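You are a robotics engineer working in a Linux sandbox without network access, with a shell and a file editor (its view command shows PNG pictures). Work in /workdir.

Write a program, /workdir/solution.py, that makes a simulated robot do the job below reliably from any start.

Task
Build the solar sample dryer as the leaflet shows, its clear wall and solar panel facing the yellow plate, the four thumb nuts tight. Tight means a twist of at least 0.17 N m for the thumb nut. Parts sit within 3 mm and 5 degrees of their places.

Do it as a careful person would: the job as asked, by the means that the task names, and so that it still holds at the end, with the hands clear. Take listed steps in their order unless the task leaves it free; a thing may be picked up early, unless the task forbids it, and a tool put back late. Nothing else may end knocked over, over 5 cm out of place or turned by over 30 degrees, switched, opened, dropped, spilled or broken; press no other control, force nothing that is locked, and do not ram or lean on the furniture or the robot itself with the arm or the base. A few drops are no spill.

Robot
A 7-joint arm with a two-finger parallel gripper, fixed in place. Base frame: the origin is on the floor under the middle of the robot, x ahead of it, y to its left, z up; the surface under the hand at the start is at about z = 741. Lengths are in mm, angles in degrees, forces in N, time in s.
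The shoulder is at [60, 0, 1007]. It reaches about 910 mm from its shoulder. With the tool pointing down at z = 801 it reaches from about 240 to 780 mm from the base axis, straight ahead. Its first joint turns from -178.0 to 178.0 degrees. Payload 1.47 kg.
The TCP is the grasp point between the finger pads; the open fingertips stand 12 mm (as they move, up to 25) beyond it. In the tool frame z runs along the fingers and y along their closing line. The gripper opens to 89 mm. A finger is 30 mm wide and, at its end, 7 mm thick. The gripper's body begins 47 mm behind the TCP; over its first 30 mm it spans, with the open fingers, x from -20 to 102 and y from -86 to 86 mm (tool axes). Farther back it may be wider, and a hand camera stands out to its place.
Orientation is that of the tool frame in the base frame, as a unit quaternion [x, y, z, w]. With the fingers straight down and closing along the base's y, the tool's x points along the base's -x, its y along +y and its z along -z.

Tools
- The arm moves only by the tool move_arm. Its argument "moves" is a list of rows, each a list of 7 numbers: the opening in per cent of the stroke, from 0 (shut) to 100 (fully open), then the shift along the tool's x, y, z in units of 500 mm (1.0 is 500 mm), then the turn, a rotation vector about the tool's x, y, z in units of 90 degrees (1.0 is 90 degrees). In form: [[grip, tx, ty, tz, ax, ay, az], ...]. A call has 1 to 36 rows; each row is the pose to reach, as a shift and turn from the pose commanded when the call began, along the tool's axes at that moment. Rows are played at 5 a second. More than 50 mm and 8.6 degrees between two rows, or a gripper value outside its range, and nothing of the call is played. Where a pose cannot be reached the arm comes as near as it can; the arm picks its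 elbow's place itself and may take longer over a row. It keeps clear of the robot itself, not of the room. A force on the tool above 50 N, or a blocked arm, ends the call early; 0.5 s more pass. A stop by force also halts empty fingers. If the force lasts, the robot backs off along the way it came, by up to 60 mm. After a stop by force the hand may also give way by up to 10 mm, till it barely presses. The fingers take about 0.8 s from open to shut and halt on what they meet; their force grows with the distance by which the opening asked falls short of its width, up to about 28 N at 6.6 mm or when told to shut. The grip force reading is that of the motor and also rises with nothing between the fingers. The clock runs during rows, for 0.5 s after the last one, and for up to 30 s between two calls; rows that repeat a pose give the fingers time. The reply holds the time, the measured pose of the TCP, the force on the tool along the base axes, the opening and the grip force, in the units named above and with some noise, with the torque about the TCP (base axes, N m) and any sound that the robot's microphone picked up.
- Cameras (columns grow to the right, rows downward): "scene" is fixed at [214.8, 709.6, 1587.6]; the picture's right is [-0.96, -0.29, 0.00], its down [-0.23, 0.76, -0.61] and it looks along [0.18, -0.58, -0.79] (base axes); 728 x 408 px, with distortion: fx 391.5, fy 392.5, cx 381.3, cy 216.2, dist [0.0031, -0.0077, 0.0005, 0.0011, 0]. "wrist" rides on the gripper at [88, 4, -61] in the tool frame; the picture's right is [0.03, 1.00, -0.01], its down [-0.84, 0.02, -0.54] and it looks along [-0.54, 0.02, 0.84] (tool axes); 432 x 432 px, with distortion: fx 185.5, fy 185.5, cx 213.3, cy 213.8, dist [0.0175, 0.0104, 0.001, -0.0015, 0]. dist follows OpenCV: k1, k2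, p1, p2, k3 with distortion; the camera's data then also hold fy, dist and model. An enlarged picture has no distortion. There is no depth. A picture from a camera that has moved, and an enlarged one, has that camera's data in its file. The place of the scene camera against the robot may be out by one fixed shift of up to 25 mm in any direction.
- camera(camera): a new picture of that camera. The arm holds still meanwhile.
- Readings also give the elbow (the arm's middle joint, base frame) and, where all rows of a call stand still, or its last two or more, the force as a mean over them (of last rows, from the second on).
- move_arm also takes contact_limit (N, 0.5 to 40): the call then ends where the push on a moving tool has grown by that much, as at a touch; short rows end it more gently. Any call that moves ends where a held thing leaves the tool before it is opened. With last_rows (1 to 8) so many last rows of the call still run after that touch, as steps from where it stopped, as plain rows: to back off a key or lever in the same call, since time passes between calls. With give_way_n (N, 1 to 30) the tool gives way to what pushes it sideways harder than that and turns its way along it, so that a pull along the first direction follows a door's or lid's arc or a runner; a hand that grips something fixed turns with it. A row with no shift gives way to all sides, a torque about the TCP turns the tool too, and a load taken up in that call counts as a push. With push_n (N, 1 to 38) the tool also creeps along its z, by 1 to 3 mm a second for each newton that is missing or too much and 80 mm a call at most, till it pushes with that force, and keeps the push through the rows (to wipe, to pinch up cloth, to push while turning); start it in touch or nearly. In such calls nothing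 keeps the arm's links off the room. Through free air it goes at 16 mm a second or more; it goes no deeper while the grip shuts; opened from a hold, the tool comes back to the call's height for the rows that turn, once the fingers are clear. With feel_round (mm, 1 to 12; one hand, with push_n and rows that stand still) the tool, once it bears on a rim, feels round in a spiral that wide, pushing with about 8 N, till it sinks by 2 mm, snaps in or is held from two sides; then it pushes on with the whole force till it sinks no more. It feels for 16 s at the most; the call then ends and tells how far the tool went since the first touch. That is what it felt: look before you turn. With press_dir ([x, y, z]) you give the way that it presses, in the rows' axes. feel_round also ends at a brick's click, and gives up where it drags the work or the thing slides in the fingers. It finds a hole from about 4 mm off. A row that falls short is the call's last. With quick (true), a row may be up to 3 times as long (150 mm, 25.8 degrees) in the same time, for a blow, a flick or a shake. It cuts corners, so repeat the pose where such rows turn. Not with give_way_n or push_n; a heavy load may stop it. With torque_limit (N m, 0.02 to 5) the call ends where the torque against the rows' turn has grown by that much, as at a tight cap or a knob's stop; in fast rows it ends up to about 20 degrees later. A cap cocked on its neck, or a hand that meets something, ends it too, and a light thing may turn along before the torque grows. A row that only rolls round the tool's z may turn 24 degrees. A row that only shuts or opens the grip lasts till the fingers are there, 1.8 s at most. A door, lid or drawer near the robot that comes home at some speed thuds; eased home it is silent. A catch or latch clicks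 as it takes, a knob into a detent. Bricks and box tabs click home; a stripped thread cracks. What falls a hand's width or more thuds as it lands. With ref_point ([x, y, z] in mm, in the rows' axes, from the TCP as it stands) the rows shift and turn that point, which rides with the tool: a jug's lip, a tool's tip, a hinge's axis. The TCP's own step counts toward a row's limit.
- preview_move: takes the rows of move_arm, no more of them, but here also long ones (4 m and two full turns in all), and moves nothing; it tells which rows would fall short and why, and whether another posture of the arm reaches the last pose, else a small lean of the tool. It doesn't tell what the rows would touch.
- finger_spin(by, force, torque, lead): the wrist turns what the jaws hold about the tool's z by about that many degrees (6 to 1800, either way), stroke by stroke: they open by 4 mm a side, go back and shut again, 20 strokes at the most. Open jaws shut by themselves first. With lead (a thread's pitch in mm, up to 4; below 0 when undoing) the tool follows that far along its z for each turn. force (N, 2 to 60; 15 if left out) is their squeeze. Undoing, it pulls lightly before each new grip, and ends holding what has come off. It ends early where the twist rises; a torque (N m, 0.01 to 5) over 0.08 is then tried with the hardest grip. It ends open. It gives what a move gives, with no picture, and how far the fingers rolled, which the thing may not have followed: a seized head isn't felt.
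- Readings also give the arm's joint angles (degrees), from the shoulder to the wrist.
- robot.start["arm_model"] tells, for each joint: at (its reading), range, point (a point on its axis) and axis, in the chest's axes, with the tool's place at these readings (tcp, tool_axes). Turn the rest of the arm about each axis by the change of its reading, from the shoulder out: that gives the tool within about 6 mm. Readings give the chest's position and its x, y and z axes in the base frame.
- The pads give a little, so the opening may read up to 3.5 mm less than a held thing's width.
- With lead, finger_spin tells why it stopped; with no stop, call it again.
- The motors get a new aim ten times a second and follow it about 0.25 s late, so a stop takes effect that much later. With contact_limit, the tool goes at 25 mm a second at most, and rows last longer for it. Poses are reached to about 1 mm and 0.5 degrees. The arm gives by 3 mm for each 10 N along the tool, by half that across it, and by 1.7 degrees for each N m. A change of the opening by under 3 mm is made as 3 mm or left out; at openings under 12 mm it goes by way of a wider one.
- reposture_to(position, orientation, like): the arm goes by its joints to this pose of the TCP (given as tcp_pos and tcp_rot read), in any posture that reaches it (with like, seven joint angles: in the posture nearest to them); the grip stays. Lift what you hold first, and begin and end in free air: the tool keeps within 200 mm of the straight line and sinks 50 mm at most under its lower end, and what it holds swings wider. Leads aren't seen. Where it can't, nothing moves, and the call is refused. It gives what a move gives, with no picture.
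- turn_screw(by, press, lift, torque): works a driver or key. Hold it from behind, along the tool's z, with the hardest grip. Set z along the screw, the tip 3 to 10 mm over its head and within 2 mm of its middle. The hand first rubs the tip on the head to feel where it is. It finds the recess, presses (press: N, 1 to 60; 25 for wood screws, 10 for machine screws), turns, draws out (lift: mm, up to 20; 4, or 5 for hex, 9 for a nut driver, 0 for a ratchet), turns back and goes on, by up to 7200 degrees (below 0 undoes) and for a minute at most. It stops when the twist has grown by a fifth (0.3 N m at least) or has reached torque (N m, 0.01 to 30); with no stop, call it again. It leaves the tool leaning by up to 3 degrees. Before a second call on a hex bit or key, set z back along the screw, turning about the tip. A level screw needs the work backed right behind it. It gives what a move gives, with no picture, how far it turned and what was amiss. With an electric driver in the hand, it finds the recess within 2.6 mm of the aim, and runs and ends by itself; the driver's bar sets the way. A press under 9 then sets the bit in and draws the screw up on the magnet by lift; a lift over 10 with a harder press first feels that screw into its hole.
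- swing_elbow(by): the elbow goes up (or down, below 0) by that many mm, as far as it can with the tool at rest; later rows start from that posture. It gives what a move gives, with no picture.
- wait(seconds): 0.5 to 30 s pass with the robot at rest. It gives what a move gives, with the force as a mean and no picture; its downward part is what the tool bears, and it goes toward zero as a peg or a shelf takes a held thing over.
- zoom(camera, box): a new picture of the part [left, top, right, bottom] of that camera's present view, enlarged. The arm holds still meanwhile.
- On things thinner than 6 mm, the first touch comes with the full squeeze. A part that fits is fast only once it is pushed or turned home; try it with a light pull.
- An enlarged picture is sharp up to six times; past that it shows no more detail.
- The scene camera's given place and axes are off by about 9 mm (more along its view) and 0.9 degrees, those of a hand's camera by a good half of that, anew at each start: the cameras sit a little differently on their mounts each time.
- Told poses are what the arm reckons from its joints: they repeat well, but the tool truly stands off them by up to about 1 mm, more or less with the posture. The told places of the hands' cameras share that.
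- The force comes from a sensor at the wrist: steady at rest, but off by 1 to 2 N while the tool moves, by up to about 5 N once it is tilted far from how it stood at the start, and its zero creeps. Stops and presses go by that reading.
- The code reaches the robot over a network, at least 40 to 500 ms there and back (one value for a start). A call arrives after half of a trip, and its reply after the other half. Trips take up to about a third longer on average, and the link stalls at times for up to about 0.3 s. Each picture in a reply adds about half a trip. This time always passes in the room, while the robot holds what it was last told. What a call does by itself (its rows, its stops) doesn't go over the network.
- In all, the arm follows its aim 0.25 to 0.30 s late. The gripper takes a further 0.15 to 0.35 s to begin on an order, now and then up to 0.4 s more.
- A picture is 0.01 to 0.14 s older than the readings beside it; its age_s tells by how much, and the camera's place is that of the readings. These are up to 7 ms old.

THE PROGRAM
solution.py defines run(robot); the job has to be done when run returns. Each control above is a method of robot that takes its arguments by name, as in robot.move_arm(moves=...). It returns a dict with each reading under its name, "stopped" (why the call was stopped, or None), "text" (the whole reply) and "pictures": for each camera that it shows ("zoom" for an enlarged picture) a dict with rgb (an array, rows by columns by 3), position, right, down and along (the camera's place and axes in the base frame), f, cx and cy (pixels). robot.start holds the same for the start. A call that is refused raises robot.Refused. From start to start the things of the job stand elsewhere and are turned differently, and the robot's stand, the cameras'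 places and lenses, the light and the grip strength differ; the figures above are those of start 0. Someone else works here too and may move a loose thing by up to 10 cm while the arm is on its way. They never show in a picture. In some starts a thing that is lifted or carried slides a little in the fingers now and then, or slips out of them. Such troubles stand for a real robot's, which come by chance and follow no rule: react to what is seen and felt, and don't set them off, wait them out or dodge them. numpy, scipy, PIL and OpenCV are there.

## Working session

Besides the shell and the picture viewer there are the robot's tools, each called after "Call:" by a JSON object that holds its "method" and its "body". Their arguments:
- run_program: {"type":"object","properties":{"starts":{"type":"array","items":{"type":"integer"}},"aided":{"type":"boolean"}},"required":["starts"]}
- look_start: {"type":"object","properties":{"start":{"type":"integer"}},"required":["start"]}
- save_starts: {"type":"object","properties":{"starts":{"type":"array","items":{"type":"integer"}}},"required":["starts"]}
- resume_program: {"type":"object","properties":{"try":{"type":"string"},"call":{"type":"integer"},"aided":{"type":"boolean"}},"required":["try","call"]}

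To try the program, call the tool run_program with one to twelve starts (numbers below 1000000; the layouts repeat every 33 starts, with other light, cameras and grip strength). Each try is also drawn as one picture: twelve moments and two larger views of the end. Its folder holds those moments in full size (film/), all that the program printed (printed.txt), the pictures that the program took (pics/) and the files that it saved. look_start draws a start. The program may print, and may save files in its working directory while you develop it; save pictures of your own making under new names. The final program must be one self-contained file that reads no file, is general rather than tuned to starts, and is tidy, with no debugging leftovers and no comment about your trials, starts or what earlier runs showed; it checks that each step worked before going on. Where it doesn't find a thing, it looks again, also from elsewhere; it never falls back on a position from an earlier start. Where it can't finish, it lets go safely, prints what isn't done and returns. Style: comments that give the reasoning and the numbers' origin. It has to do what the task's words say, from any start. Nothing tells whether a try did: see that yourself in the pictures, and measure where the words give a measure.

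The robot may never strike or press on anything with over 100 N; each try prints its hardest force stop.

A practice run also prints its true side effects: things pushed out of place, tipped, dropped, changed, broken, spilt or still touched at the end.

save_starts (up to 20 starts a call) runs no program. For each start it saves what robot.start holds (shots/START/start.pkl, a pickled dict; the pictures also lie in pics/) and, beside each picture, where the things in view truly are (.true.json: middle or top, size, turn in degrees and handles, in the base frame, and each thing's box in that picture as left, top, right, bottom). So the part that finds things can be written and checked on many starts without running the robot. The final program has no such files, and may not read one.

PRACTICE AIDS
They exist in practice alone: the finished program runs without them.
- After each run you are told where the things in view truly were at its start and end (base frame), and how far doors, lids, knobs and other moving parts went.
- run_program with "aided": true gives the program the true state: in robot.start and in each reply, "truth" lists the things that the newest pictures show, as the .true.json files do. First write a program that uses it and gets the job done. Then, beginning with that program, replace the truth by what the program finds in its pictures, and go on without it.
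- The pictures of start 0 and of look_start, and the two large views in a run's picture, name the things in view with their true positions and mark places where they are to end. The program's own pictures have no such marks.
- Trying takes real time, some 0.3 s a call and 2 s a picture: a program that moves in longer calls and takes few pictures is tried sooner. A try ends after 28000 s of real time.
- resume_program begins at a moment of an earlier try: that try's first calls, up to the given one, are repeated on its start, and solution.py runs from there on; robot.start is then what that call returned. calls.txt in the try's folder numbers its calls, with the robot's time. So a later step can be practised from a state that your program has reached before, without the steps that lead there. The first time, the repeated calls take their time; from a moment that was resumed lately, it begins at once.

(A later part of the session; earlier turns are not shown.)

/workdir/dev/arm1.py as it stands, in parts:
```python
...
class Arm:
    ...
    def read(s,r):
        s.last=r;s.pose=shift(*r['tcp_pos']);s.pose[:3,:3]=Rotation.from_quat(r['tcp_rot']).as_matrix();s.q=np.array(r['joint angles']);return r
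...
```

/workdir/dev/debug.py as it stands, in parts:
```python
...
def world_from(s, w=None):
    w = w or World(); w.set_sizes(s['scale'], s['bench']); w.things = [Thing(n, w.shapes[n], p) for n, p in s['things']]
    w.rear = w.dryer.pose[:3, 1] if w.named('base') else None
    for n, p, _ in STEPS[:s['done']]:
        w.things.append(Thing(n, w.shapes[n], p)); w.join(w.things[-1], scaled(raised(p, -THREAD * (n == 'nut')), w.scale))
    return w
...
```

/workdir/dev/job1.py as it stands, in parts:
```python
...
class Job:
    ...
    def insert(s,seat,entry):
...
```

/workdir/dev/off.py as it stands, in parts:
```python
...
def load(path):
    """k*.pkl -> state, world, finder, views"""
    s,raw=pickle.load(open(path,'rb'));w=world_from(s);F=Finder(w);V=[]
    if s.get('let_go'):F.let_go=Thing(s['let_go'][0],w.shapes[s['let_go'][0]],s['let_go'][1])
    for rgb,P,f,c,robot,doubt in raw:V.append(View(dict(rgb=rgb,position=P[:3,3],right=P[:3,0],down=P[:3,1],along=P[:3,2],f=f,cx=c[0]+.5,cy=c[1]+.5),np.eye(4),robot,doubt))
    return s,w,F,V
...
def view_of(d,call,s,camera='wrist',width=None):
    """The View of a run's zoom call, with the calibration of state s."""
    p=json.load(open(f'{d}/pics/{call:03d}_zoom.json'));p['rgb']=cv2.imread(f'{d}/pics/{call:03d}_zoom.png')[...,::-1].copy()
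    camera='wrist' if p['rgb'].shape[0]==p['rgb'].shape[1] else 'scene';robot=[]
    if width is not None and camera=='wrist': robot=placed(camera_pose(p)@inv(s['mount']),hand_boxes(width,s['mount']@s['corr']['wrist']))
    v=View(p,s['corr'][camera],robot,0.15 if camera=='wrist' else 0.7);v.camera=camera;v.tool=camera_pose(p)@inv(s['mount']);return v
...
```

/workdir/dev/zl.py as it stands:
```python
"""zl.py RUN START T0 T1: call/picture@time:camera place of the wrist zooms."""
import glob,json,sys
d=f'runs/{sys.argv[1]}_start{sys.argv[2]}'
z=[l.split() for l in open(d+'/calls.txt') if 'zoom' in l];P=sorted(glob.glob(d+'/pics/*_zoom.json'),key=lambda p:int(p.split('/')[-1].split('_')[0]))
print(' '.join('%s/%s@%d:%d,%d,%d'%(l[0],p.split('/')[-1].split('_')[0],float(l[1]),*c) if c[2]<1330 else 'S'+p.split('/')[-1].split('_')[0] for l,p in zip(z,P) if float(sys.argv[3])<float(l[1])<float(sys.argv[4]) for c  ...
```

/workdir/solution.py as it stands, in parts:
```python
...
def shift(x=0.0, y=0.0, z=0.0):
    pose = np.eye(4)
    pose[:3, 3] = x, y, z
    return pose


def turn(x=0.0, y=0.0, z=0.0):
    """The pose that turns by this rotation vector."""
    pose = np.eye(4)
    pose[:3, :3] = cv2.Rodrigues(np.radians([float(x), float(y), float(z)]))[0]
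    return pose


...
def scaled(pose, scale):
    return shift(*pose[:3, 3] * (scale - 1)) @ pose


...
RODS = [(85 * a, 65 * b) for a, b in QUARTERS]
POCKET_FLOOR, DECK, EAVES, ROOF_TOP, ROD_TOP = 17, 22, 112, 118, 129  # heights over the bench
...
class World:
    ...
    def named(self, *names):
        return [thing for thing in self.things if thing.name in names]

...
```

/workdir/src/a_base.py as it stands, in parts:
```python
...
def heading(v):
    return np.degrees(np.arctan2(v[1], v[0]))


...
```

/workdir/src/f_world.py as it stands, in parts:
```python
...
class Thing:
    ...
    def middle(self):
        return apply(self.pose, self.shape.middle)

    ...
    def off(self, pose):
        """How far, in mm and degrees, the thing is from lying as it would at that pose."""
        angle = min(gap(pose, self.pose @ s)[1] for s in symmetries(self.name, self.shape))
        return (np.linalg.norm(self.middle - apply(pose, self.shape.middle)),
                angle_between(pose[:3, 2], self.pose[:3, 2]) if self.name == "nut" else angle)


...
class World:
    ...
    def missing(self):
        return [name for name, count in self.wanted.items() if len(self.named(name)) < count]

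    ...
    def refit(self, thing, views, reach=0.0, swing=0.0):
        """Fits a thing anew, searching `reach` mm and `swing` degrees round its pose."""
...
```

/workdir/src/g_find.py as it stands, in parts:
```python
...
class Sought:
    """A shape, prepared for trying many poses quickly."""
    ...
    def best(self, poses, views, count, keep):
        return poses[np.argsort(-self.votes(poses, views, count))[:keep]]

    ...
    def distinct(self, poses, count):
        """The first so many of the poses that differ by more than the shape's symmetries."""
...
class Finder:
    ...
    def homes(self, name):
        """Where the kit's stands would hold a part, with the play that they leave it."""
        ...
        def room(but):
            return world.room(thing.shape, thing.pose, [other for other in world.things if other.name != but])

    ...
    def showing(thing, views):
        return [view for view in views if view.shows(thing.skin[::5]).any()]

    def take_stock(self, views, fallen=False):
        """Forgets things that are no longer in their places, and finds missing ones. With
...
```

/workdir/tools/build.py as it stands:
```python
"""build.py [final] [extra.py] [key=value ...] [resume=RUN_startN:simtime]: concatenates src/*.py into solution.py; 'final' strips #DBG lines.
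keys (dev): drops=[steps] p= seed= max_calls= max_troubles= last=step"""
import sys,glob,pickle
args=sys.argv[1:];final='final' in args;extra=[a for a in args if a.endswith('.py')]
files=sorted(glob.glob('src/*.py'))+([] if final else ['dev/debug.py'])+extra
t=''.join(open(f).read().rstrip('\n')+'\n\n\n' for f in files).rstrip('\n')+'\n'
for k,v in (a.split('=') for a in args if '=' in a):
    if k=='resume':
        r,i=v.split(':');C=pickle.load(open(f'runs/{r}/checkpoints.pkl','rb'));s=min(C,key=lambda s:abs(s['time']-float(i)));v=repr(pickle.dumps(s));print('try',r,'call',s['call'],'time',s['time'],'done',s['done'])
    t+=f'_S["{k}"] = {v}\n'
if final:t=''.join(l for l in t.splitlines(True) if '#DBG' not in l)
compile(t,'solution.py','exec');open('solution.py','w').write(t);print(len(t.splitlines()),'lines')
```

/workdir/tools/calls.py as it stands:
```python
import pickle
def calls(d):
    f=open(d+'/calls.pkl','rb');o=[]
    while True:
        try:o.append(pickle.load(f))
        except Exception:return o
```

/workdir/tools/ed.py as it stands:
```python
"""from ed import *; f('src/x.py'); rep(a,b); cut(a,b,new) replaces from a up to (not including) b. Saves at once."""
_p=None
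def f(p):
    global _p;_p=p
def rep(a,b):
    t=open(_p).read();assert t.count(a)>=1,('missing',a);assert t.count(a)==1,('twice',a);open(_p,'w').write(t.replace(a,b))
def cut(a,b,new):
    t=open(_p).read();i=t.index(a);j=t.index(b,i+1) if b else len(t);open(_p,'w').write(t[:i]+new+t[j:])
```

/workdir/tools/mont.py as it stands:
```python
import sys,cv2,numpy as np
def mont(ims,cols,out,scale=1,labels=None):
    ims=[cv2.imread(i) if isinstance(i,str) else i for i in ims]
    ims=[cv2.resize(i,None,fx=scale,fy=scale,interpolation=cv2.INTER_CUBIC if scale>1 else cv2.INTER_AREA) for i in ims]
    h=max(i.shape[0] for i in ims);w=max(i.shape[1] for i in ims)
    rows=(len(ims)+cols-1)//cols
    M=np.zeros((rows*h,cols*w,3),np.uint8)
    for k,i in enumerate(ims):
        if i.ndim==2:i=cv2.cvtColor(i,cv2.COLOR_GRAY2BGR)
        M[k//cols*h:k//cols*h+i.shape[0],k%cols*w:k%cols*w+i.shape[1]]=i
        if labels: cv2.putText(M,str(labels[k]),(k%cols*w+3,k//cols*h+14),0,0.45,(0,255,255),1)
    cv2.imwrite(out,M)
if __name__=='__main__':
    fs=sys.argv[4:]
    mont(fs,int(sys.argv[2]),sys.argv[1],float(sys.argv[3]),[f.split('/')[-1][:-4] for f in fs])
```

```bash
cd /workdir && grep -v "#DBG" src/g_find.py | sed -n '/^class Finder/,$p'; sed -n 6,40p dev/off.py
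```

```text
class Finder:
    FOUND = 0.28  # even a blurred, grainy camera matches a true pose better than this
    EXPECTED = 0.2  # less will do where no wide search has had the chance to fit noise

    def __init__(self, world):
        self.world = world
        self.doubted = []  # things that a close look did not bear out
        self.let_go = None  # the part that last left the fingers, as it was then in the base's axes

    def homes(self, name):
        """Where the kit's stands would hold a part, with the play that they leave it."""
        world, stand, places = self.world, None, []
        handled = self.let_go is not None and self.let_go.name == name
        if name.endswith("wall"):
            stand, places = "rack", [shift(x, y, RACK_FLOOR) @ turn(x=lean) @ stance for y, _ in RACK_SLOTS
                                     for x in (-2, 0, 2) for lean in ticks(6, 1.5)
                                     for stance in [shift()] + [on_end(name)] * handled]
        elif name == "mast":
            stand, places = "holder", [shift(z=HOLDER_FLOOR)]
        elif name == "panel":
            stand, places = "holder", [shift(0, PEG_Y, PEG_TOP - PANEL_BORE) @ turn(z=yaw)
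                                       for yaw in range(0, 360, 90)]
        poses = [thing.pose @ scaled(place, world.scale) for thing in world.named(stand) for place in places]
        poses = list(self.vacant(np.reshape(poses, (-1, 4, 4)), world.shapes[name]))
        if handled:  # a rod, a groove or a socket may have guided its fall
            falls = [base.pose @ raised(self.let_go.pose, -depth) for base in world.named("base")
                     for depth in np.arange(-4, self.let_go.skin[:, 2].min(), 2)]
            poses += [pose for pose in falls if world.room(world.shapes[name], pose, world.things) < 1]
        return np.reshape(poses, (-1, 4, 4))

    def suggestions(self, sought, views, lines):
        """Poses that the pictures' strokes, and those lines in space, suggest; the best first."""
        poses = []
        for view, (middle, radius) in itertools.product(views, self.world.floors()):
            if radius == np.inf or view.shows(middle + 0.5 * radius * CORNERS).any():
                some = sought.resting_on(middle[2], view, view.strokes)
                some = some[np.hypot(*(some[:, :2, 3] - middle[:2]).T) < radius]
                poses.append(sought.best(some, [view], 60, 100))
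        slanted = (some for line in lines if len(some := sought.along(*line)))
        poses += [sought.best(some, views, 60, 20) for some in itertools.islice(slanted, 100)]
        return self.vacant(sought.best(np.concatenate(poses), views, 160, 3000), sought.shape)[:800]

    def brassy(self, sought, views, count):
        """Poses at the spots, just over a floor, that are yellower than their surroundings. A nut
        on its rim shows few clear edges, but brass is the deepest colour in the kit."""
        spots = []
        for view, (middle, radius) in itertools.product(views, self.world.floors()):
            rows, columns = np.nonzero((view.yellow == cv2.dilate(view.yellow, np.ones((15, 15))))
                                       & (view.yellow > packed(0.02)))
            rays = view.rays(np.c_[columns, rows])
            points = view.eye + rays * (middle[2] + 12 - view.eye[2]) / np.minimum(rays[:, 2:], -0.01)
            spots += list(points[np.hypot(*(points - middle)[:, :2].T) < radius])
        spots, known = np.reshape(spots, (-1, 3)), self.known_boxes()
        spots, poses = spots[distances(spots, known) > 3], []
        if len(spots):
            shown = np.array([view.shows(spots, known) for view in views])
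            values = np.array([sample(view.yellow, view.project(spots[None]))[0] for view in views])
            spots = spots[np.argsort(-(values * shown).sum(0) / (shown.sum(0) + 1))]
        while len(spots) and len(poses) < count * len(sought.rests):
            for rest in sought.rests:
                pose = shift(*spots[0] - [*apply(rest, sought.shape.middle)[:2], 12]) @ rest
                yaws = range(0, 360, 15 if abs(rest[2, 2]) < 0.9 else 360)
                some = variations(pose, shift(*spots[0]), ticks(6, 1.5), ticks(6, 1.5), [0], [0], [0], yaws)
                poses.append(max(sought.best(some, views, 160, 25), key=lambda p: self.world.agreement(
                    Thing("nut", sought.shape, p), views).evidence))
            spots = spots[np.linalg.norm(spots - spots[0], axis=1) > 15]
        return poses

    def vacant(self, poses, shape):
        """The poses that don't put the shape's middle where a known thing is."""
        middles = poses[:, :3] @ np.r_[shape.middle, 1]
        vacant = distances(middles, self.known_boxes()) > 1
        for thing in self.world.things:
            vacant &= np.linalg.norm(middles - thing.middle, axis=1) > 10
        return poses[vacant]

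    def known_boxes(self):
        return [b for thing in self.world.things for b in thing.boxes]

    def find(self, name, views, count, lines):
        """Up to so many things of that name besides the known ones, each with its agreement."""
        shapes, at_home = self.world.shapes, []
        # A short wall would fit on a long one's edges and the other way round, so both are tried.
        rivals = ["black wall" if name == "louvred wall" else "louvred wall"] if name.endswith("wall") else []
        for rival in [name] + rivals:
            sought = Sought(rival, shapes[rival])
            poses = sought.distinct(sought.best(self.homes(rival), views, 160, 120), 10)
            at_home += [Thing(rival, shapes[rival], pose) for pose in poses]
        found = [(thing, seen) for thing, seen in self.confirm(at_home, [], views) if thing.name == name]
        if len(found) < count or lines:
            sought = Sought(name, shapes[name])
            untried = self.suggestions(sought, views, lines)
            for batch in range(3):  # one strong line in the room can draw a whole batch to itself
                poses = sought.distinct(untried, 3 * count + 6)
                for pose in poses:
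                    untried = untried[np.linalg.norm(untried[:, :3, 3] - pose[:3, 3], axis=1) > 50]
                if name == "nut" and not batch:
                    poses += self.brassy(sought, views, count + 3)
                guesses = [Thing(name, shapes[name], pose) for pose in poses]
                found = self.confirm([thing for thing, _ in found], guesses, views)
                if len(found) >= count:
                    break
        return found[:count]

    def confirm(self, at_home, astray, views):
        """Those of the guessed things that hold up when they are fitted; the surest first."""
        world, found = self.world, []
        for thing in at_home + astray + [twin for guess in astray for twin in world.twins(guess)]:
            if thing.name == "base" and dot(thing.pose[:3, 1], world.rear) < 0:
                thing.pose = thing.pose @ turn(z=180)  # pushed aside, it still faces much the same way
            seen = world.refit(thing, self.showing(thing, views))
            doubts = sum(max(old.off(thing.pose)) < 6 for old in self.doubted if old.name == thing.name)
            if doubts < 3 and (seen.sureness > self.EXPECTED if thing in at_home
                               else seen.sureness > self.FOUND and self.credible(thing, views)):
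                found.append((thing, seen))
        # Of readings of the same edges, the true one explains most and would not topple.
        kept = []
        found.sort(key=lambda pair: -pair[1].evidence * world.poise(pair[0]))
        for thing, seen in found:
            if all(distances(thing.skin, other.boxes).min() > -1 for other, _ in kept):
                kept.append((thing, seen))
        return sorted(kept, key=lambda pair: -pair[1].sureness)

    def credible(self, thing, views):
        """A thing rests on something less steep than the leaflet and passes through nothing but a
        slot, and more than a rim of it has to show."""
        def room(but):
            return world.room(thing.shape, thing.pose, [other for other in world.things if other.name != but])

        world = self.world
        if room("leaflet") > 3.5 or room("rack" if thing.name.endswith("wall") else None) < -3.5:
            return False
        if thing.name == "leaflet":  # too large for one picture, but its edges are very clear
            return world.agreement(thing, views).match > 0.6
        return any(world.agreement(thing, [view]).sights > 0.4 for view in views)

    def doubt(self, thing, pose):
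        """Forgets a thing that proved not to be at that pose, or of no use there."""
        self.doubted.append(Thing(thing.name, thing.shape, pose))
        self.world.things.remove(thing)

    def spot_base(self, view):
        """The base as one picture shows it, with its evidence. Its size isn't known yet, so its
        distance is left free."""
        world, best = self.world, (None, 0)
        sought = Sought("base", world.shapes["base"])
        poses = np.concatenate([sought.resting_on(ROUGH_BENCH + d, view, view.strokes) for d in ticks(48, 6)])
        strips = [[(x, y, DECK) for x in ticks(45, 3)] for y in (-82.5, -65)]  # on the plate, and beside it
        poses = sought.distinct(sought.best(poses, [view], 160, 200), 4)
        for pose, yaw in itertools.product(poses, (0, 180)):
            base = Thing("base", sought.shape, pose @ turn(z=yaw))
            world.fit(base, [view], (4, 4, 10, 1, 1, 2), (4, 3, 2, 1))
            seen = world.agreement(base, [view])
            plate, deck = (view.colours(apply(base.pose, np.multiply(s, world.scale))) + 20 for s in strips)
            if seen.match > self.FOUND and seen.evidence > best[1] and len(plate) and len(deck):
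                red, _, blue = np.median(plate, 0) / np.median(deck, 0)
                if red > 1.3 and red > 1.2 * blue:
                    best = base, seen.evidence
        return best

    @staticmethod
    def showing(thing, views):
        return [view for view in views if view.shows(thing.skin[::5]).any()]

    def take_stock(self, views, fallen=False):
        """Forgets things that are no longer in their places, and finds missing ones. With
        `fallen`, it also looks for things that lean on others."""
        known = list(self.world.things)
        unseen = [thing for thing in known if not self.still_there(thing, views)]
        self.find_missing(views, fallen)  # a fallen part may be all that hides them
        if gone := [thing for thing in unseen if not self.still_there(thing, views)]:
            self.world.things = [thing for thing in known if thing not in gone]
            self.find_missing(views, fallen)
        self.name_long_walls(views)

    def still_there(self, thing, views):
        views, pose = self.showing(thing, views), thing.pose
        if (thing.name == "leaflet" or self.world.agreement(thing, views).sights < 1.2
                or self.world.refit(thing, views, 6, 5).match > self.FOUND):
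            return True
        thing.pose = pose
        return False

    def find_missing(self, views, fallen):
        world, unexplained, explained = self.world, views, 0
        for name in world.missing():
            for thing in world.things[explained:]:
                others = world.round_about(thing)
                unexplained = [view.without(thing.shape, thing.pose, others) for view in unexplained]
            explained = len(world.things)
            lines = lines_in_space(unexplained, world.bench, self.known_boxes()) if fallen else []
            found = self.find(name, unexplained, world.wanted[name] - len(world.named(name)), lines)
            world.things += [thing for thing, _ in found]

    def name_long_walls(self, views):
        """The black and the clear wall have one shape; the darker is the black one."""
        walls, tones = self.world.named("black wall", "clear wall"), []
        for wall in walls:
            points, others = wall.middle + 0.98 * (wall.skin - wall.middle), self.world.round_about(wall)
            tones.append(np.concatenate([view.colours(points, others) for view in views]))
        if len(walls) == 2 and min(map(len, tones)) > 100:
            darker = int(np.median(tones[1]) < np.median(tones[0]))
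            walls[darker].name, walls[1 - darker].name = "black wall", "clear wall"
NAMES={'grooved post':'post','drying screen':'screen','dryer roof':'roof','dryer fan':'fan','square mast':'mast','solar panel':'panel','thumb nut':'nut','dryer base':'base'}
def load(path):
    """k*.pkl -> state, world, finder, views"""
    s,raw=pickle.load(open(path,'rb'));w=world_from(s);F=Finder(w);V=[]
    if s.get('let_go'):F.let_go=Thing(s['let_go'][0],w.shapes[s['let_go'][0]],s['let_go'][1])
    for rgb,P,f,c,robot,doubt in raw:V.append(View(dict(rgb=rgb,position=P[:3,3],right=P[:3,0],down=P[:3,1],along=P[:3,2],f=f,cx=c[0]+.5,cy=c[1]+.5),np.eye(4),robot,doubt))
    return s,w,F,V
import json
def view_of(d,call,s,camera='wrist',width=None):
    """The View of a run's zoom call, with the calibration of state s."""
    p=json.load(open(f'{d}/pics/{call:03d}_zoom.json'));p['rgb']=cv2.imread(f'{d}/pics/{call:03d}_zoom.png')[...,::-1].copy()
    camera='wrist' if p['rgb'].shape[0]==p['rgb'].shape[1] else 'scene';robot=[]
    if width is not None and camera=='wrist': robot=placed(camera_pose(p)@inv(s['mount']),hand_boxes(width,s['mount']@s['corr']['wrist']))
    v=View(p,s['corr'][camera],robot,0.15 if camera=='wrist' else 0.7);v.camera=camera;v.tool=camera_pose(p)@inv(s['mount']);return v
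def zooms(d):
    N=sorted(int(p.split('/')[-1].split('_')[0]) for p in glob.glob(d+'/pics/*_zoom.json'))
    return list(zip(N,[float(l.split()[1]) for l in open(d+'/calls.txt') if 'zoom' in l]))
```

```bash
cd /workdir && d=runs/043_start229/pics; python - <<'E'
import sys,cv2
sys.path.insert(0,'tools')
from mont import mont
d='runs/043_start229/pics/'
ims=[cv2.imread(d+f'{n}_zoom.png') for n in (132,137,139,142)]
ims[3]=ims[3][:,100:532]
mont(ims,2,'v/m229.png',1.15,[132,137,139,142])
E
sed -n 99,108p runs/043_start229/calls.txt | tr '\n' ';'
```

```text
99 208.8 s zoom;100 211.6 s move_arm;101 213.7 s move_arm;102 215.0 s move_arm;103 216.8 s move_arm;104 219.6 s move_arm;105 220.7 s move_arm;106 223.2 s move_arm;107 224.4 s move_arm;108 225.6 s move_arm;
```

View /workdir/v/m229.png

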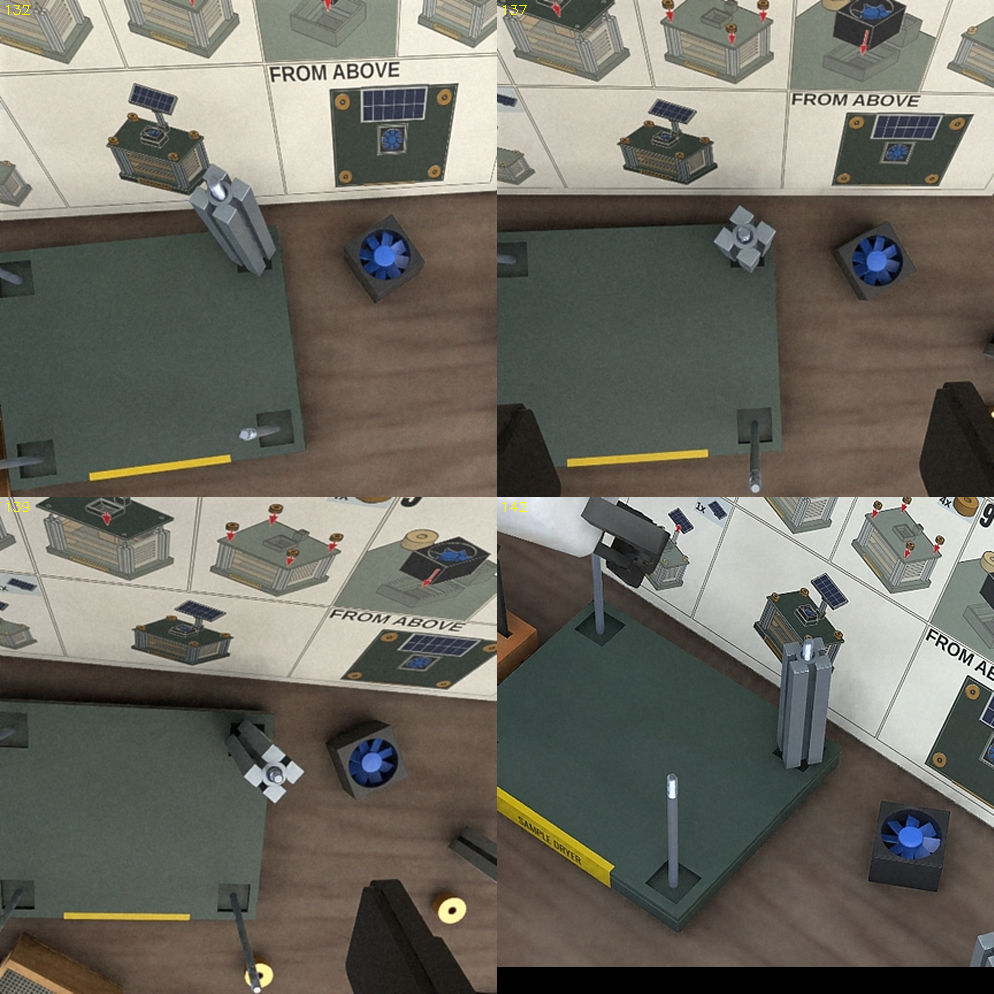

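```bash
cd /workdir; grep -n '"post":\|"nut":\|post =\|nut =' -A3 src/c_models.py | head -30; grep -v "#DBG" src/f_world.py | sed -n '/def room/,/^$/p;/def floors/,/^$/p;/def twins/,/^$/p'; grep -v "#DBG" src/h_plan.py | sed -n '/def setback/,/^$/p'; python dev/zl.py 043 222 900 1500 | sed 's/ S[0-9]*//g' | cut -c1-2600
```

```text
20:       "louvred wall": 2, "holder": 1, "panel": 1, "post": 4, "fan": 1, "nut": 4, "mast": 1}
21-
22-
23-def make_shapes(scale):
--
34:        "post": Shape(
35-            scale, 2, [box((2.45 * a, 11.93 * a), (2.45 * b, 11.93 * b), (0, 95)) for a, b in QUARTERS],
36-            circles=[(0, 0, z, 4.6) for z in (0, 95)], filling=[box(13, 13, (0, 95))]),
37-        "black wall": Shape(scale, 2, [box(LONG_WALL, 3.9, (0, WALL_HEIGHT))]),
--
48:        "nut": Shape(scale, 1.5, cylinders=[(0, 0, 12.23, 4, 14), (0, 0, 7, 0, 4)],
49-                     circles=[(0, 0, z, 3.9) for z in (0, 14)]),
50-        "fan": Shape(scale, 2, [box(43.8, 43.8, (0, 28))], circles=[(0, 0, z, 19) for z in (0, 28)],
51-                     lines=[line for a in (0, 90) for line in outline(38, 3.5, turn(z=a))[1::2]]),
--
72:    ways = {"post": 4, "fan": 4, "mast": 4, "nut": 12, "screen": 2, "wall": 2}
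73-    kind = name.split()[-1]
74-    flips = (0, 180) if kind in ("post", "mast", "wall") else (0,)
75-    return [about(shape.middle, turn(x=flip)) @ turn(z=yaw)
--
80:TWINS = {"panel": PANEL_FACE @ turn(z=180) @ inv(PANEL_FACE), "nut": about(9 * UP, turn(y=180)),
81-         "fan": about(14 * UP, turn(y=180))}
82-
83-
--
102:    ups = {"wall": [side], "post": [side], "mast": [side],
103-           "screen": [side, -UP], "fan": [side, -UP],
104:           "nut": [side, -UP, (0, 0.64, 0.77)],  # the last on the edges of its collar and its wheel
105-           "panel": [(0, -0.92, 0.39), (0, 0.77, 0.63), -PANEL_FACE[:3, 2],  # the faces of its convex hull
106-                     (0.41, 0, 0.91), (-0.41, 0, 0.91), (0.57, -0.28, 0.77), (-0.57, -0.28, 0.77)]}
    def room(self, body, pose, things):
        """The least distance of the body at that pose from the bench and those things."""
        points = apply(pose, body.skin)
        room = min(self.AMPLE, points[:, 2].min() - self.bench)
        for thing in things:
            shape, local = thing.shape, apply(inv(thing.pose), points)
            near = local[(np.abs(local - shape.middle) < shape.size / 2 + max(room, 0) + 10).all(1)]
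            if len(near):
                room = min(room, distances(near, shape.boxes).min(),
                           distances(apply(inv(pose) @ thing.pose, shape.skin), body.boxes).min())
        return room

    def floors(self):
        """The level faces that are wide enough to lie on, each as its middle and radius."""
        return [(self.bench * UP, np.inf)] + [
            (apply(frame, half * UP), np.hypot(*half[:2])) for thing in self.things if thing.name != "fan"
            for frame, half in thing.boxes if frame[2, 2] > 0.999 and min(half[:2]) > 20]

    def twins(self, thing):
        """The other ways to read the same outline."""
        turns = [scaled(TWINS[thing.name], self.scale)] if thing.name in TWINS else []
        return [Thing(thing.name, thing.shape, thing.pose @ other) for other in turns]

    def setback(self, pose, opening):
        """How far back along the tool the hand has to come down to a pose, as the roof overhangs
        the walls; infinite if there is no way."""
        hand, dryer = self.hand(opening), self.world.dryer
        for back in (0, 25, 50, 75):
            above = withdrawn(pose @ shift(z=-back), 25)
            way = straight(pose, above, 13) + straight(above, raised(above, 100), 13)
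            if all(self.world.room(hand, p, [dryer]) > (3 if back else 1) for p in way):
                return back
        return np.inf

486/534@900:704,182,850 489/537@905:592,124,1097 491/539@907:725,167,1096 493/541@909:626,224,1097 495/543@911:640,337,1097 497/545@913:525,257,1097 500/549@934:649,309,963 502/551@937:675,283,866 505/554@942:563,142,1097 507/556@944:702,143,1097 509/558@946:626,227,1097 511/560@948:677,328,1096 513/562@950:542,291,1097 516/565@973:660,101,875 518/567@975:686,119,799 521/570@982:615,116,1097 523/573@984:735,188,1097 525/575@986:628,221,1097 527/577@988:618,334,1097 529/579@990:521,235,1097 533/583@1016:583,105,874 536/586@1023:582,132,1097 538/588@1025:718,161,1097 540/590@1027:626,228,1097 542/592@1029:654,339,1097 544/594@1031:530,273,1097 547/598@1055:584,181,979 549/600@1057:618,191,892 552/603@1064:551,144,1097 554/605@1066:689,130,1096 556/607@1068:625,223,1097 558/609@1070:689,315,1097 560/611@1072:549,298,1097 564/615@1100:526,144,866 568/619@1108:593,119,1097 570/621@1110:721,177,1097 572/624@1112:617,222,1097 574/626@1114:620,335,1097 576/628@1116:513,246,1097 579/631@1137:643,105,904 581/633@1139:675,120,820 587/639@1151:636,330,1003 594/646@1162:638,330,975 603/656@1176:637,329,1003 610/663@1187:638,330,975 617/670@1195:637,330,1019 621/674@1200:544,206,1097 623/676@1202:680,238,1097 625/678@1204:587,304,1097 627/680@1206:613,414,1097 629/682@1208:490,347,1097 632/685@1232:761,320,949 634/688@1234:799,296,864 640/694@1244:642,145,890 652/706@1266:598,283,905 654/708@1268:642,283,819 660/714@1279:635,330,1002 667/721@1289:636,330,971 675/729@1298:637,330,1016 684/740@1438:658,257,979 687/743@1446:380,390,935 689/745@1448:341,413,850 697/753@1460:368,258,1096 699/755@1463:424,388,1096 701/757@1464:317,351,1096 703/759@1466:238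,433,1097 705/761@1469:226,294,1096 708/764@1494:481,259,934 712/768@1498:485,214,850
```

```bash
cd /workdir && d=runs/043_start222/pics; python tools/mont.py v/m222.png 4 0.7 $(for n in 534 541 551 567 583 600 615 633 646 670 678 688; do echo $d/${n}_zoom.png; done)
```

```text
(no output)
```

View /workdir/v/m222.png

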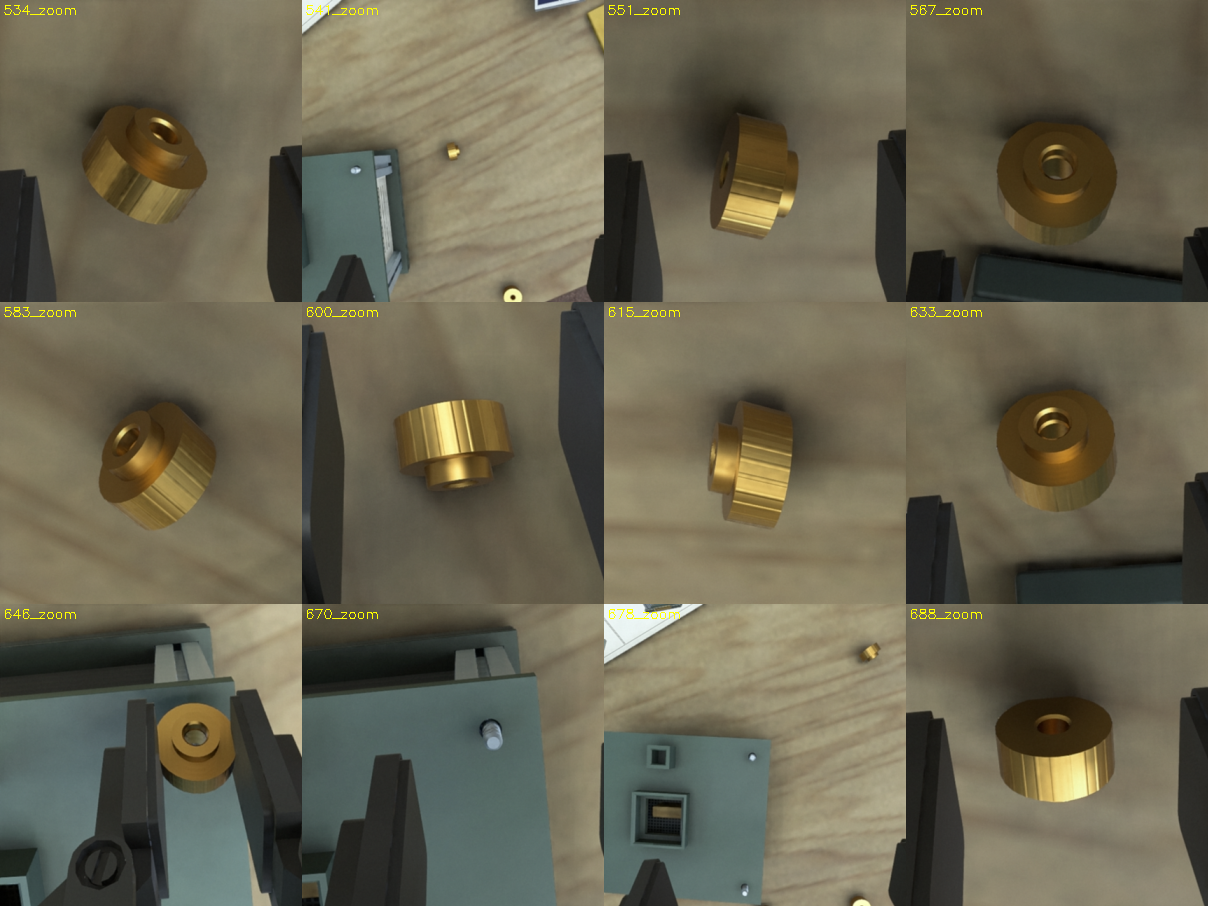

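```bash
cd /workdir; grep -v "#DBG" src/f_world.py | sed -n '/^class Agreement/,/^$/p;/^Agreement/,/^$/p;/def agreement/,/^$/p;/def refit/,/^$/p;/def fit(/,/^$/p;/def poise/,/^$/p;/def correct_to_twin/,/^$/p'; grep -v "#DBG" src/g_find.py | sed -n '/^class Sought/,/^class Finder/p' | sed -n '1,14p;/def best/,/^$/p;/def distinct/,/^$/p'; grep -n "Agreement" src/*.py | head -4
```

```text
    def poise(self, thing):
        """How likely a thing is to lie as it does: by itself, leaning on another, or neither."""
        if self.room(thing.shape, thing.pose, self.named("base")) < -2.2:
            return 0.6
        if thing.nearest_rest()[1] < 6:
            return 1.0
        return 0.87 if distances(thing.skin, self.round_about(thing)).min() < 7 else 0.6

    def agreement(self, thing, views):
        return agreement(thing.shape, thing.pose, views, self.round_about(thing))

    def fit(self, thing, views, spread, reaches=(1.5, 1.0, 0.6, 0.4)):
        def place(x, _):
            return about(thing.middle, from_twist(x)) @ thing.pose

    def refit(self, thing, views, reach=0.0, swing=0.0):
        """Fits a thing anew, searching `reach` mm and `swing` degrees round its pose."""
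        if reach:
            step = max(1.0, reach / 12)
            shifts = ticks(reach, step)
            turns = ticks(swing, np.degrees(step / np.hypot(*thing.shape.size[:2] / 2)))
            poses = variations(thing.pose, shift(*thing.middle), shifts, shifts, [0], [0], [0], turns)
            thing.pose = best_of(thing.shape, views, poses, thing.pose, self.round_about(thing), step)
        if thing.name not in ("base", "rack"):
            self.fit(thing, views, (3, 3, 2, 3, 3, 3), (2.5, 1.5, 1.0, 0.6))
        level = self.at_rest(thing)
        if level is not None:
            thing.pose = level
            self.fit(thing, views, (2, 2, 0.3, 0.05, 0.05, 2))
        return self.agreement(thing, views)

    def correct_to_twin(self, thing, views):
        """Turns a thing round if that explains clearly more of the pictures, and tells whether it does."""
        pose, likelihood = thing.pose, self.agreement(thing, views).evidence * self.poise(thing)
        for twin in self.twins(thing):
            thing.pose = twin.pose
            if self.refit(thing, views).evidence * self.poise(thing) > 1.1 * likelihood + 3:
                return True
        thing.pose = pose
        return False
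class Sought:
    """A shape, prepared for trying many poses quickly."""

    LOOKS = unit([d for d in itertools.product(range(-2, 3), repeat=3) if max(map(abs, d)) == 2])

    def __init__(self, name, shape):
        self.shape, self.rests = shape, rests(name, shape)
        shuffled = shape.edges[np.random.default_rng(0).permutation(len(shape.edges))]
        self.edges = shuffled[:160].astype(np.float32)
        self.shown = np.array([~hidden(self.edges[:, :3], shape.middle + 400 * look, shape.boxes)
                               for look in self.LOOKS])
        self.symmetries = symmetries(name, shape)
        self.sides, covered = [], np.zeros((0, 2, 3))
        for side in [*shape.sides, *shape.sides[:, ::-1]]:
    def best(self, poses, views, count, keep):
        return poses[np.argsort(-self.votes(poses, views, count))[:keep]]

    def distinct(self, poses, count):
        """The first so many of the poses that differ by more than the shape's symmetries."""
        corners = self.shape.middle + CORNERS[[0, 3, 5, 6]] * self.shape.size / 2
        kept, marks = [], np.zeros((0, 4, 3))
        for pose in poses:
            if not (np.linalg.norm(marks - apply(pose, corners), axis=2).max(1) < 7).any():
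                kept.append(pose)
                marks = np.r_[marks, [apply(pose @ s, corners) for s in self.symmetries]]
                if len(kept) == count:
                    break
        return kept

src/d_view.py:219:Agreement = namedtuple("Agreement", "match sights sureness evidence")
src/d_view.py:240:    return Agreement(match, sights, match * sights / (sights + 0.3), total.sum() - 0.25 * weight.sum())
```

```bash
cd /workdir && cp -r src bak/src_v3 && PYTHONPATH=tools python - <<'E'
from ed import *
f('src/g_find.py')
rep("""            poses += [pose for pose in falls if world.room(world.shapes[name], pose, world.things) < 1]
""","""            poses += [pose for pose in falls if world.room(world.shapes[name], pose, world.things) < 1]
        if handled and name == "post":  # on a free rod, turned so that it stays on its pocket's rim
            poses += [base.pose @ scaled(shift(x, y, DECK) @ turn(z=yaw), world.scale)
                      for base in world.named("base") for x, y in RODS[-world.wanted["post"]:]
                      for yaw in range(0, 90, 6)]
""")
E
python tools/build.py max_troubles=14
```

```text
2535 lines
```

Call:
{"method": "run_program", "body": {"starts": [221,222,229], "aided": true}}

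```text
start 221: the program ran to its end; ended at 1822 s after 678 calls; force stops 0; side effects: none; picture: runs/044_start221/film.png
truly, at the start (base frame, mm): dryer base middle [481.0, 166.0, 796.0], turned -111.0 degrees; grooved post middle [336.0, -29.0, 779.0], turned -66.0 degrees; grooved post middle [652.0, 114.0, 779.0], turned 116.0 degrees; grooved post middle [613.0, 9.0, 779.0], turned 92.0 degrees; grooved post middle [790.0, -8.0, 779.0], turned 94.0 degrees; louvred wall middle [474.0, 421.0, 780.0], turned -79.0 degrees; louvred wall middle [506.0, 428.0, 780.0], turned -79.0 degrees; clear wall middle [541.0, 435.0, 780.0], turned -79.0 degrees; black wall middle [575.0, 442.0, 780.0], turned -79.0 degrees; drying screen middle [338.0, 333.0, 752.0], turned -82.0 degrees; drying screen middle [448.0, 612.0, 752.0], turned -157.0 degrees; dryer roof middle [466.0, -114.0, 746.0], turned 128.0 degrees; dryer fan middle [778.0, -165.0, 747.0], turned 53.0 degrees; square mast middle [549.0, -247.0, 775.0], turned -79.0 degrees; solar panel middle [601.0, -316.0, 755.0], turned -171.0 degrees; thumb nut middle [593.0, 337.0, 740.0], turned -91.0 degrees
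truly, at the end (base frame, mm): dryer base middle [480.0, 166.0, 796.0], turned -111.0 degrees; grooved post middle [450.0, 266.0, 796.0], turned -20.0 degrees; grooved post middle [569.0, 221.0, 796.0], turned 70.0 degrees; grooved post middle [391.0, 110.0, 796.0], turned -22.0 degrees; clear wall middle [421.0, 188.0, 798.0], turned -111.0 degrees; drying screen middle [480.0, 164.0, 773.0], turned -111.0 degrees; drying screen middle [480.0, 165.0, 810.0], turned -111.0 degrees; dryer roof middle [481.0, 165.0, 855.0], turned -111.0 degrees; dryer fan middle [481.0, 165.0, 862.0], turned 70.0 degrees; square mast middle [536.0, 145.0, 885.0], turned -110.0 degrees; solar panel middle [535.0, 145.0, 926.0], turned -110.0 degrees; thumb nut middle [569.0, 221.0, 855.0], turned -137.0 degrees; thumb nut middle [450.0, 266.0, 855.0], turned -51.0 degrees; thumb nut middle [510.0, 65.0, 855.0], turned 42.0 degrees; thumb nut middle [391.0, 110.0, 855.0], turned 98.0 degrees

start 222: the program ran to its end; ended at 1726 s after 618 calls; force stops 0; side effects: none; picture: runs/044_start222/film.png
truly, at the start (base frame, mm): dryer base middle [497.0, 359.0, 794.0], turned -69.0 degrees; grooved post middle [662.0, 382.0, 778.0], turned -160.0 degrees; grooved post middle [406.0, 264.0, 778.0], turned -49.0 degrees; grooved post middle [530.0, 205.0, 778.0], turned -101.0 degrees; grooved post middle [754.0, 182.0, 778.0], turned 170.0 degrees; louvred wall middle [358.0, 551.0, 778.0], turned -49.0 degrees; louvred wall middle [383.0, 573.0, 778.0], turned -49.0 degrees; clear wall middle [409.0, 596.0, 778.0], turned -49.0 degrees; black wall middle [435.0, 619.0, 778.0], turned -49.0 degrees; drying screen middle [230.0, 503.0, 750.0], turned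 42.0 degrees; drying screen middle [190.0, 694.0, 750.0], turned 8.0 degrees; dryer roof middle [645.0, 97.0, 745.0], turned -56.0 degrees; dryer fan middle [763.0, -63.0, 746.0], turned 22.0 degrees; square mast middle [759.0, 11.0, 774.0], turned -49.0 degrees; solar panel middle [871.0, 168.0, 754.0], turned -163.0 degrees; thumb nut middle [614.0, 427.0, 739.0], turned 12.0 degrees
truly, at the end (base frame, mm): dryer base middle [497.0, 359.0, 794.0], turned -69.0 degrees; grooved post middle [585.0, 305.0, 794.0], turned -159.0 degrees; grooved post middle [469.0, 261.0, 794.0], turned -160.0 degrees; louvred wall middle [527.0, 283.0, 795.0], turned -159.0 degrees; drying screen middle [498.0, 360.0, 772.0], turned -69.0 degrees; drying screen middle [497.0, 359.0, 808.0], turned 111.0 degrees; dryer roof middle [498.0, 360.0, 852.0], turned -69.0 degrees; dryer fan middle [498.0, 360.0, 859.0], turned 21.0 degrees; square mast middle [551.0, 381.0, 881.0], turned -69.0 degrees; solar panel middle [551.0, 381.0, 921.0], turned -69.0 degrees; thumb nut middle [584.0, 305.0, 852.0], turned -94.0 degrees; thumb nut middle [468.0, 261.0, 852.0], turned 117.0 degrees; thumb nut middle [410.0, 413.0, 852.0], turned 66.0 degrees

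start 229: the program ran to its end; ended at 1822 s after 584 calls; force stops 0; side effects: none; picture: runs/044_start229/film.png
truly, at the start (base frame, mm): dryer base middle [526.0, 408.0, 806.0], turned -56.0 degrees; grooved post middle [668.0, 157.0, 789.0], turned -180.0 degrees; grooved post middle [584.0, -116.0, 789.0], turned 122.0 degrees; grooved post middle [657.0, 212.0, 789.0], turned -60.0 degrees; grooved post middle [795.0, 91.0, 789.0], turned 19.0 degrees; louvred wall middle [338.0, 534.0, 790.0], turned -57.0 degrees; louvred wall middle [369.0, 553.0, 790.0], turned -57.0 degrees; clear wall middle [399.0, 573.0, 790.0], turned -57.0 degrees; black wall middle [429.0, 592.0, 790.0], turned -57.0 degrees; drying screen middle [305.0, 368.0, 761.0], turned 1.0 degrees; drying screen middle [150.0, 539.0, 761.0], turned -56.0 degrees; dryer roof middle [487.0, 12.0, 755.0], turned 118.0 degrees; dryer fan middle [670.0, 287.0, 756.0], turned -28.0 degrees; square mast middle [665.0, -35.0, 785.0], turned -68.0 degrees; solar panel middle [794.0, -33.0, 764.0], turned 172.0 degrees; thumb nut middle [368.0, 248.0, 749.0], turned 140.0 degrees
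truly, at the end (base frame, mm): dryer base middle [526.0, 408.0, 806.0], turned -56.0 degrees; grooved post middle [519.0, 301.0, 806.0], turned 124.0 degrees; grooved post middle [626.0, 374.0, 806.0], turned -56.0 degrees; grooved post middle [424.0, 442.0, 806.0], turned 33.0 degrees; louvred wall middle [572.0, 337.0, 808.0], turned -146.0 degrees; clear wall middle [471.0, 373.0, 808.0], turned -56.0 degrees; drying screen middle [525.0, 409.0, 783.0], turned -56.0 degrees; drying screen middle [525.0, 408.0, 821.0], turned -56.0 degrees; dryer roof middle [525.0, 408.0, 867.0], turned -56.0 degrees; dryer fan middle [525.0, 408.0, 873.0], turned 34.0 degrees; square mast middle [575.0, 442.0, 897.0], turned -56.0 degrees; solar panel middle [574.0, 442.0, 939.0], turned -57.0 degrees; thumb nut middle [533.0, 515.0, 866.0], turned 87.0 degrees; thumb nut middle [425.0, 443.0, 867.0], turned 94.0 degrees; thumb nut middle [627.0, 374.0, 866.0], turned -152.0 degrees; thumb nut middle [519.0, 302.0, 867.0], turned 133.0 degrees
```

```bash
cd /workdir; for s in 221 222 229; do echo $s $(grep TROUBLE runs/044_start$s/printed.txt | tr '\n' ';'); done
cat > dev/x_229.py <<'E'
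exec(open('dev/off.py').read())
def log(*a):pass
C=pickle.load(open('runs/044_start229/checkpoints.pkl','rb'));s=[c for c in C if c['done']==0 and len(c['eyes'])==2][0]
w=world_from(s);F=Finder(w);p=min(w.named('post'),key=lambda t:np.linalg.norm(t.middle-[657,212,789]));w.things.remove(p)
F.let_go=Thing('post',p.shape,scaled(shift(85,65,160),w.scale))
V=[view_of('runs/043_start229',n,s,width=89) for n in (132,135,137,139,141,142)]
for v in V[:5]:v.doubt=.3
t=time.time();F.take_stock(V,True);print(time.time()-t,w.missing(),[(t.middle.round(),round(heading(t.pose[:3,0]))) for t in w.named('post')])
S=Sought('post',p.shape);w.things.pop()
for P in S.distinct(S.best(F.homes('post'),V,160,120),10):
    t=Thing('post',p.shape,P);print(t.middle.round(),round(w.refit(t,F.showing(t,V)).sureness,2),end='; ')
E
python dev/x_229.py
```

```text
221 315.9 TROUBLE the post slipped out;1629.2 TROUBLE the fan slipped out;1662.2 TROUBLE the fan slipped out;
222 203.5 TROUBLE the nut slipped out;1696.6 TROUBLE the panel does not sit right;
229 909.0 TROUBLE the nut slipped out;
9.05617070198059 [] [(array([ 584., -116.,  789.]), 122), (array([668., 157., 789.]), 90), (array([794.,  90., 789.]), 19), (array([626., 373., 811.]), -4)]
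[627. 374. 811.] 0.61; [627. 374. 811.] 0.12; [627. 374. 845.] 0.09; [627. 374. 853.] 0.07; [627. 374. 823.] 0.08; [532. 515. 811.] 0.02; [519. 302. 811.] 0.06; [425. 442. 811.] 0.06; [627. 374. 795.] 0.11; [627. 374. 861.] 0.05; 
```

```bash
cd /workdir && cat runs/03[25]_start*/printed.txt runs/028_start*/printed.txt | grep " look nut" | sed -E 's/.*\[([^]]*)\]$/\1/' | awk '{print int($NF*10)/10}' | sort -n | uniq -c | tr '\n' ';'; grep -v "#DBG" src/g_find.py | sed -n '/def votes/,/^$/p'; grep -v "#DBG" src/f_world.py | sed -n '/def at_rest/,/^$/p'; grep -v "#DBG" src/d_view.py | sed -n '/^def best_of/,/^$/p'
```

```text
      4 0;      3 0.1;      6 0.2;      1 0.3;      2 0.4;      6 0.5;     21 0.6;     47 0.7;    123 0.8;    151 0.9;      1 1;    def votes(self, poses, views, count):
        """A rough score for each pose, from `count` of the edge points."""
        total, weight = np.zeros(len(poses)), np.full(len(poses), 0.2 * count)
        middles = poses[:, :3, :3] @ self.shape.middle + poses[:, :3, 3]
        for view in views:
            spare = self.shape.radius * view.f / 600
            beyond = np.abs(view.project(middles) - view.size / 2) - view.size / 2
            near = np.flatnonzero((beyond < spare).all(1))
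            for some in np.array_split(near, len(near) // 3000 + 1) if len(near) else []:
                looks = np.einsum("nij,ni->nj", poses[some, :3, :3], view.eye - middles[some])
                seen = (inv(view.pose) @ poses[some]).astype(np.float32)
                turns = seen[:, :3, :3].transpose(0, 2, 1)
                match, length = view.match(self.edges[:count, :3] @ turns + seen[:, None, :3, 3],
                                           self.edges[:count, 3:] @ turns, view.coarse_code)
                length = length * self.shown[(looks @ self.LOOKS.T).argmax(1), :count]
                total[some] += (match * length).sum(1)
                weight[some] += length.sum(1)
        return total / weight

    def at_rest(self, thing):
        """The thing's pose made exact, if it lies level on a floor within what a fit can tell."""
        up, tilt = thing.nearest_rest()
        pose = thing.pose @ about(thing.shape.middle, turn_onto(up[:3], thing.pose[2, :3]))
        above = min((pose[2, 3] - up[3] - middle[2] for middle, radius in self.floors()
                     if np.hypot(*(thing.middle - middle)[:2]) < radius), key=abs)
        if thing.name == "base" or (tilt < np.degrees(2 / thing.shape.radius) and abs(above) < 2.5):
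            return raised(pose, -above)
        return None

def best_of(shape, views, poses, nominal, others, coarseness):
    """The pose, of many near the nominal one, whose edges best match the pictures."""
    poses, total = np.asarray(poses, np.float32), np.zeros(len(poses))
    for view in views:
        points, _, normals = view.edges(shape, nominal, others)
        if len(points) < 8:
            continue
        every = len(points) // 160 + 1
        blur = max(0.9, 0.4 * coarseness * view.pixels_per_mm(apply(nominal, points.mean(0))))
        code = edge_code(view.tones, blur, 2.2 * view.grain / blur)
        seen = inv(view.pose).astype(np.float32) @ poses
        local = points[::every].astype(np.float32) @ seen[:, :3, :3].transpose(0, 2, 1)
        match = sample(code, view.pixels(local + seen[:, None, :3, 3])) * doubled(normals[::every])
        total += every * match.sum((1, 2))
    return poses[total.argmax()].astype(float) if total.max() > 0 else nominal
```

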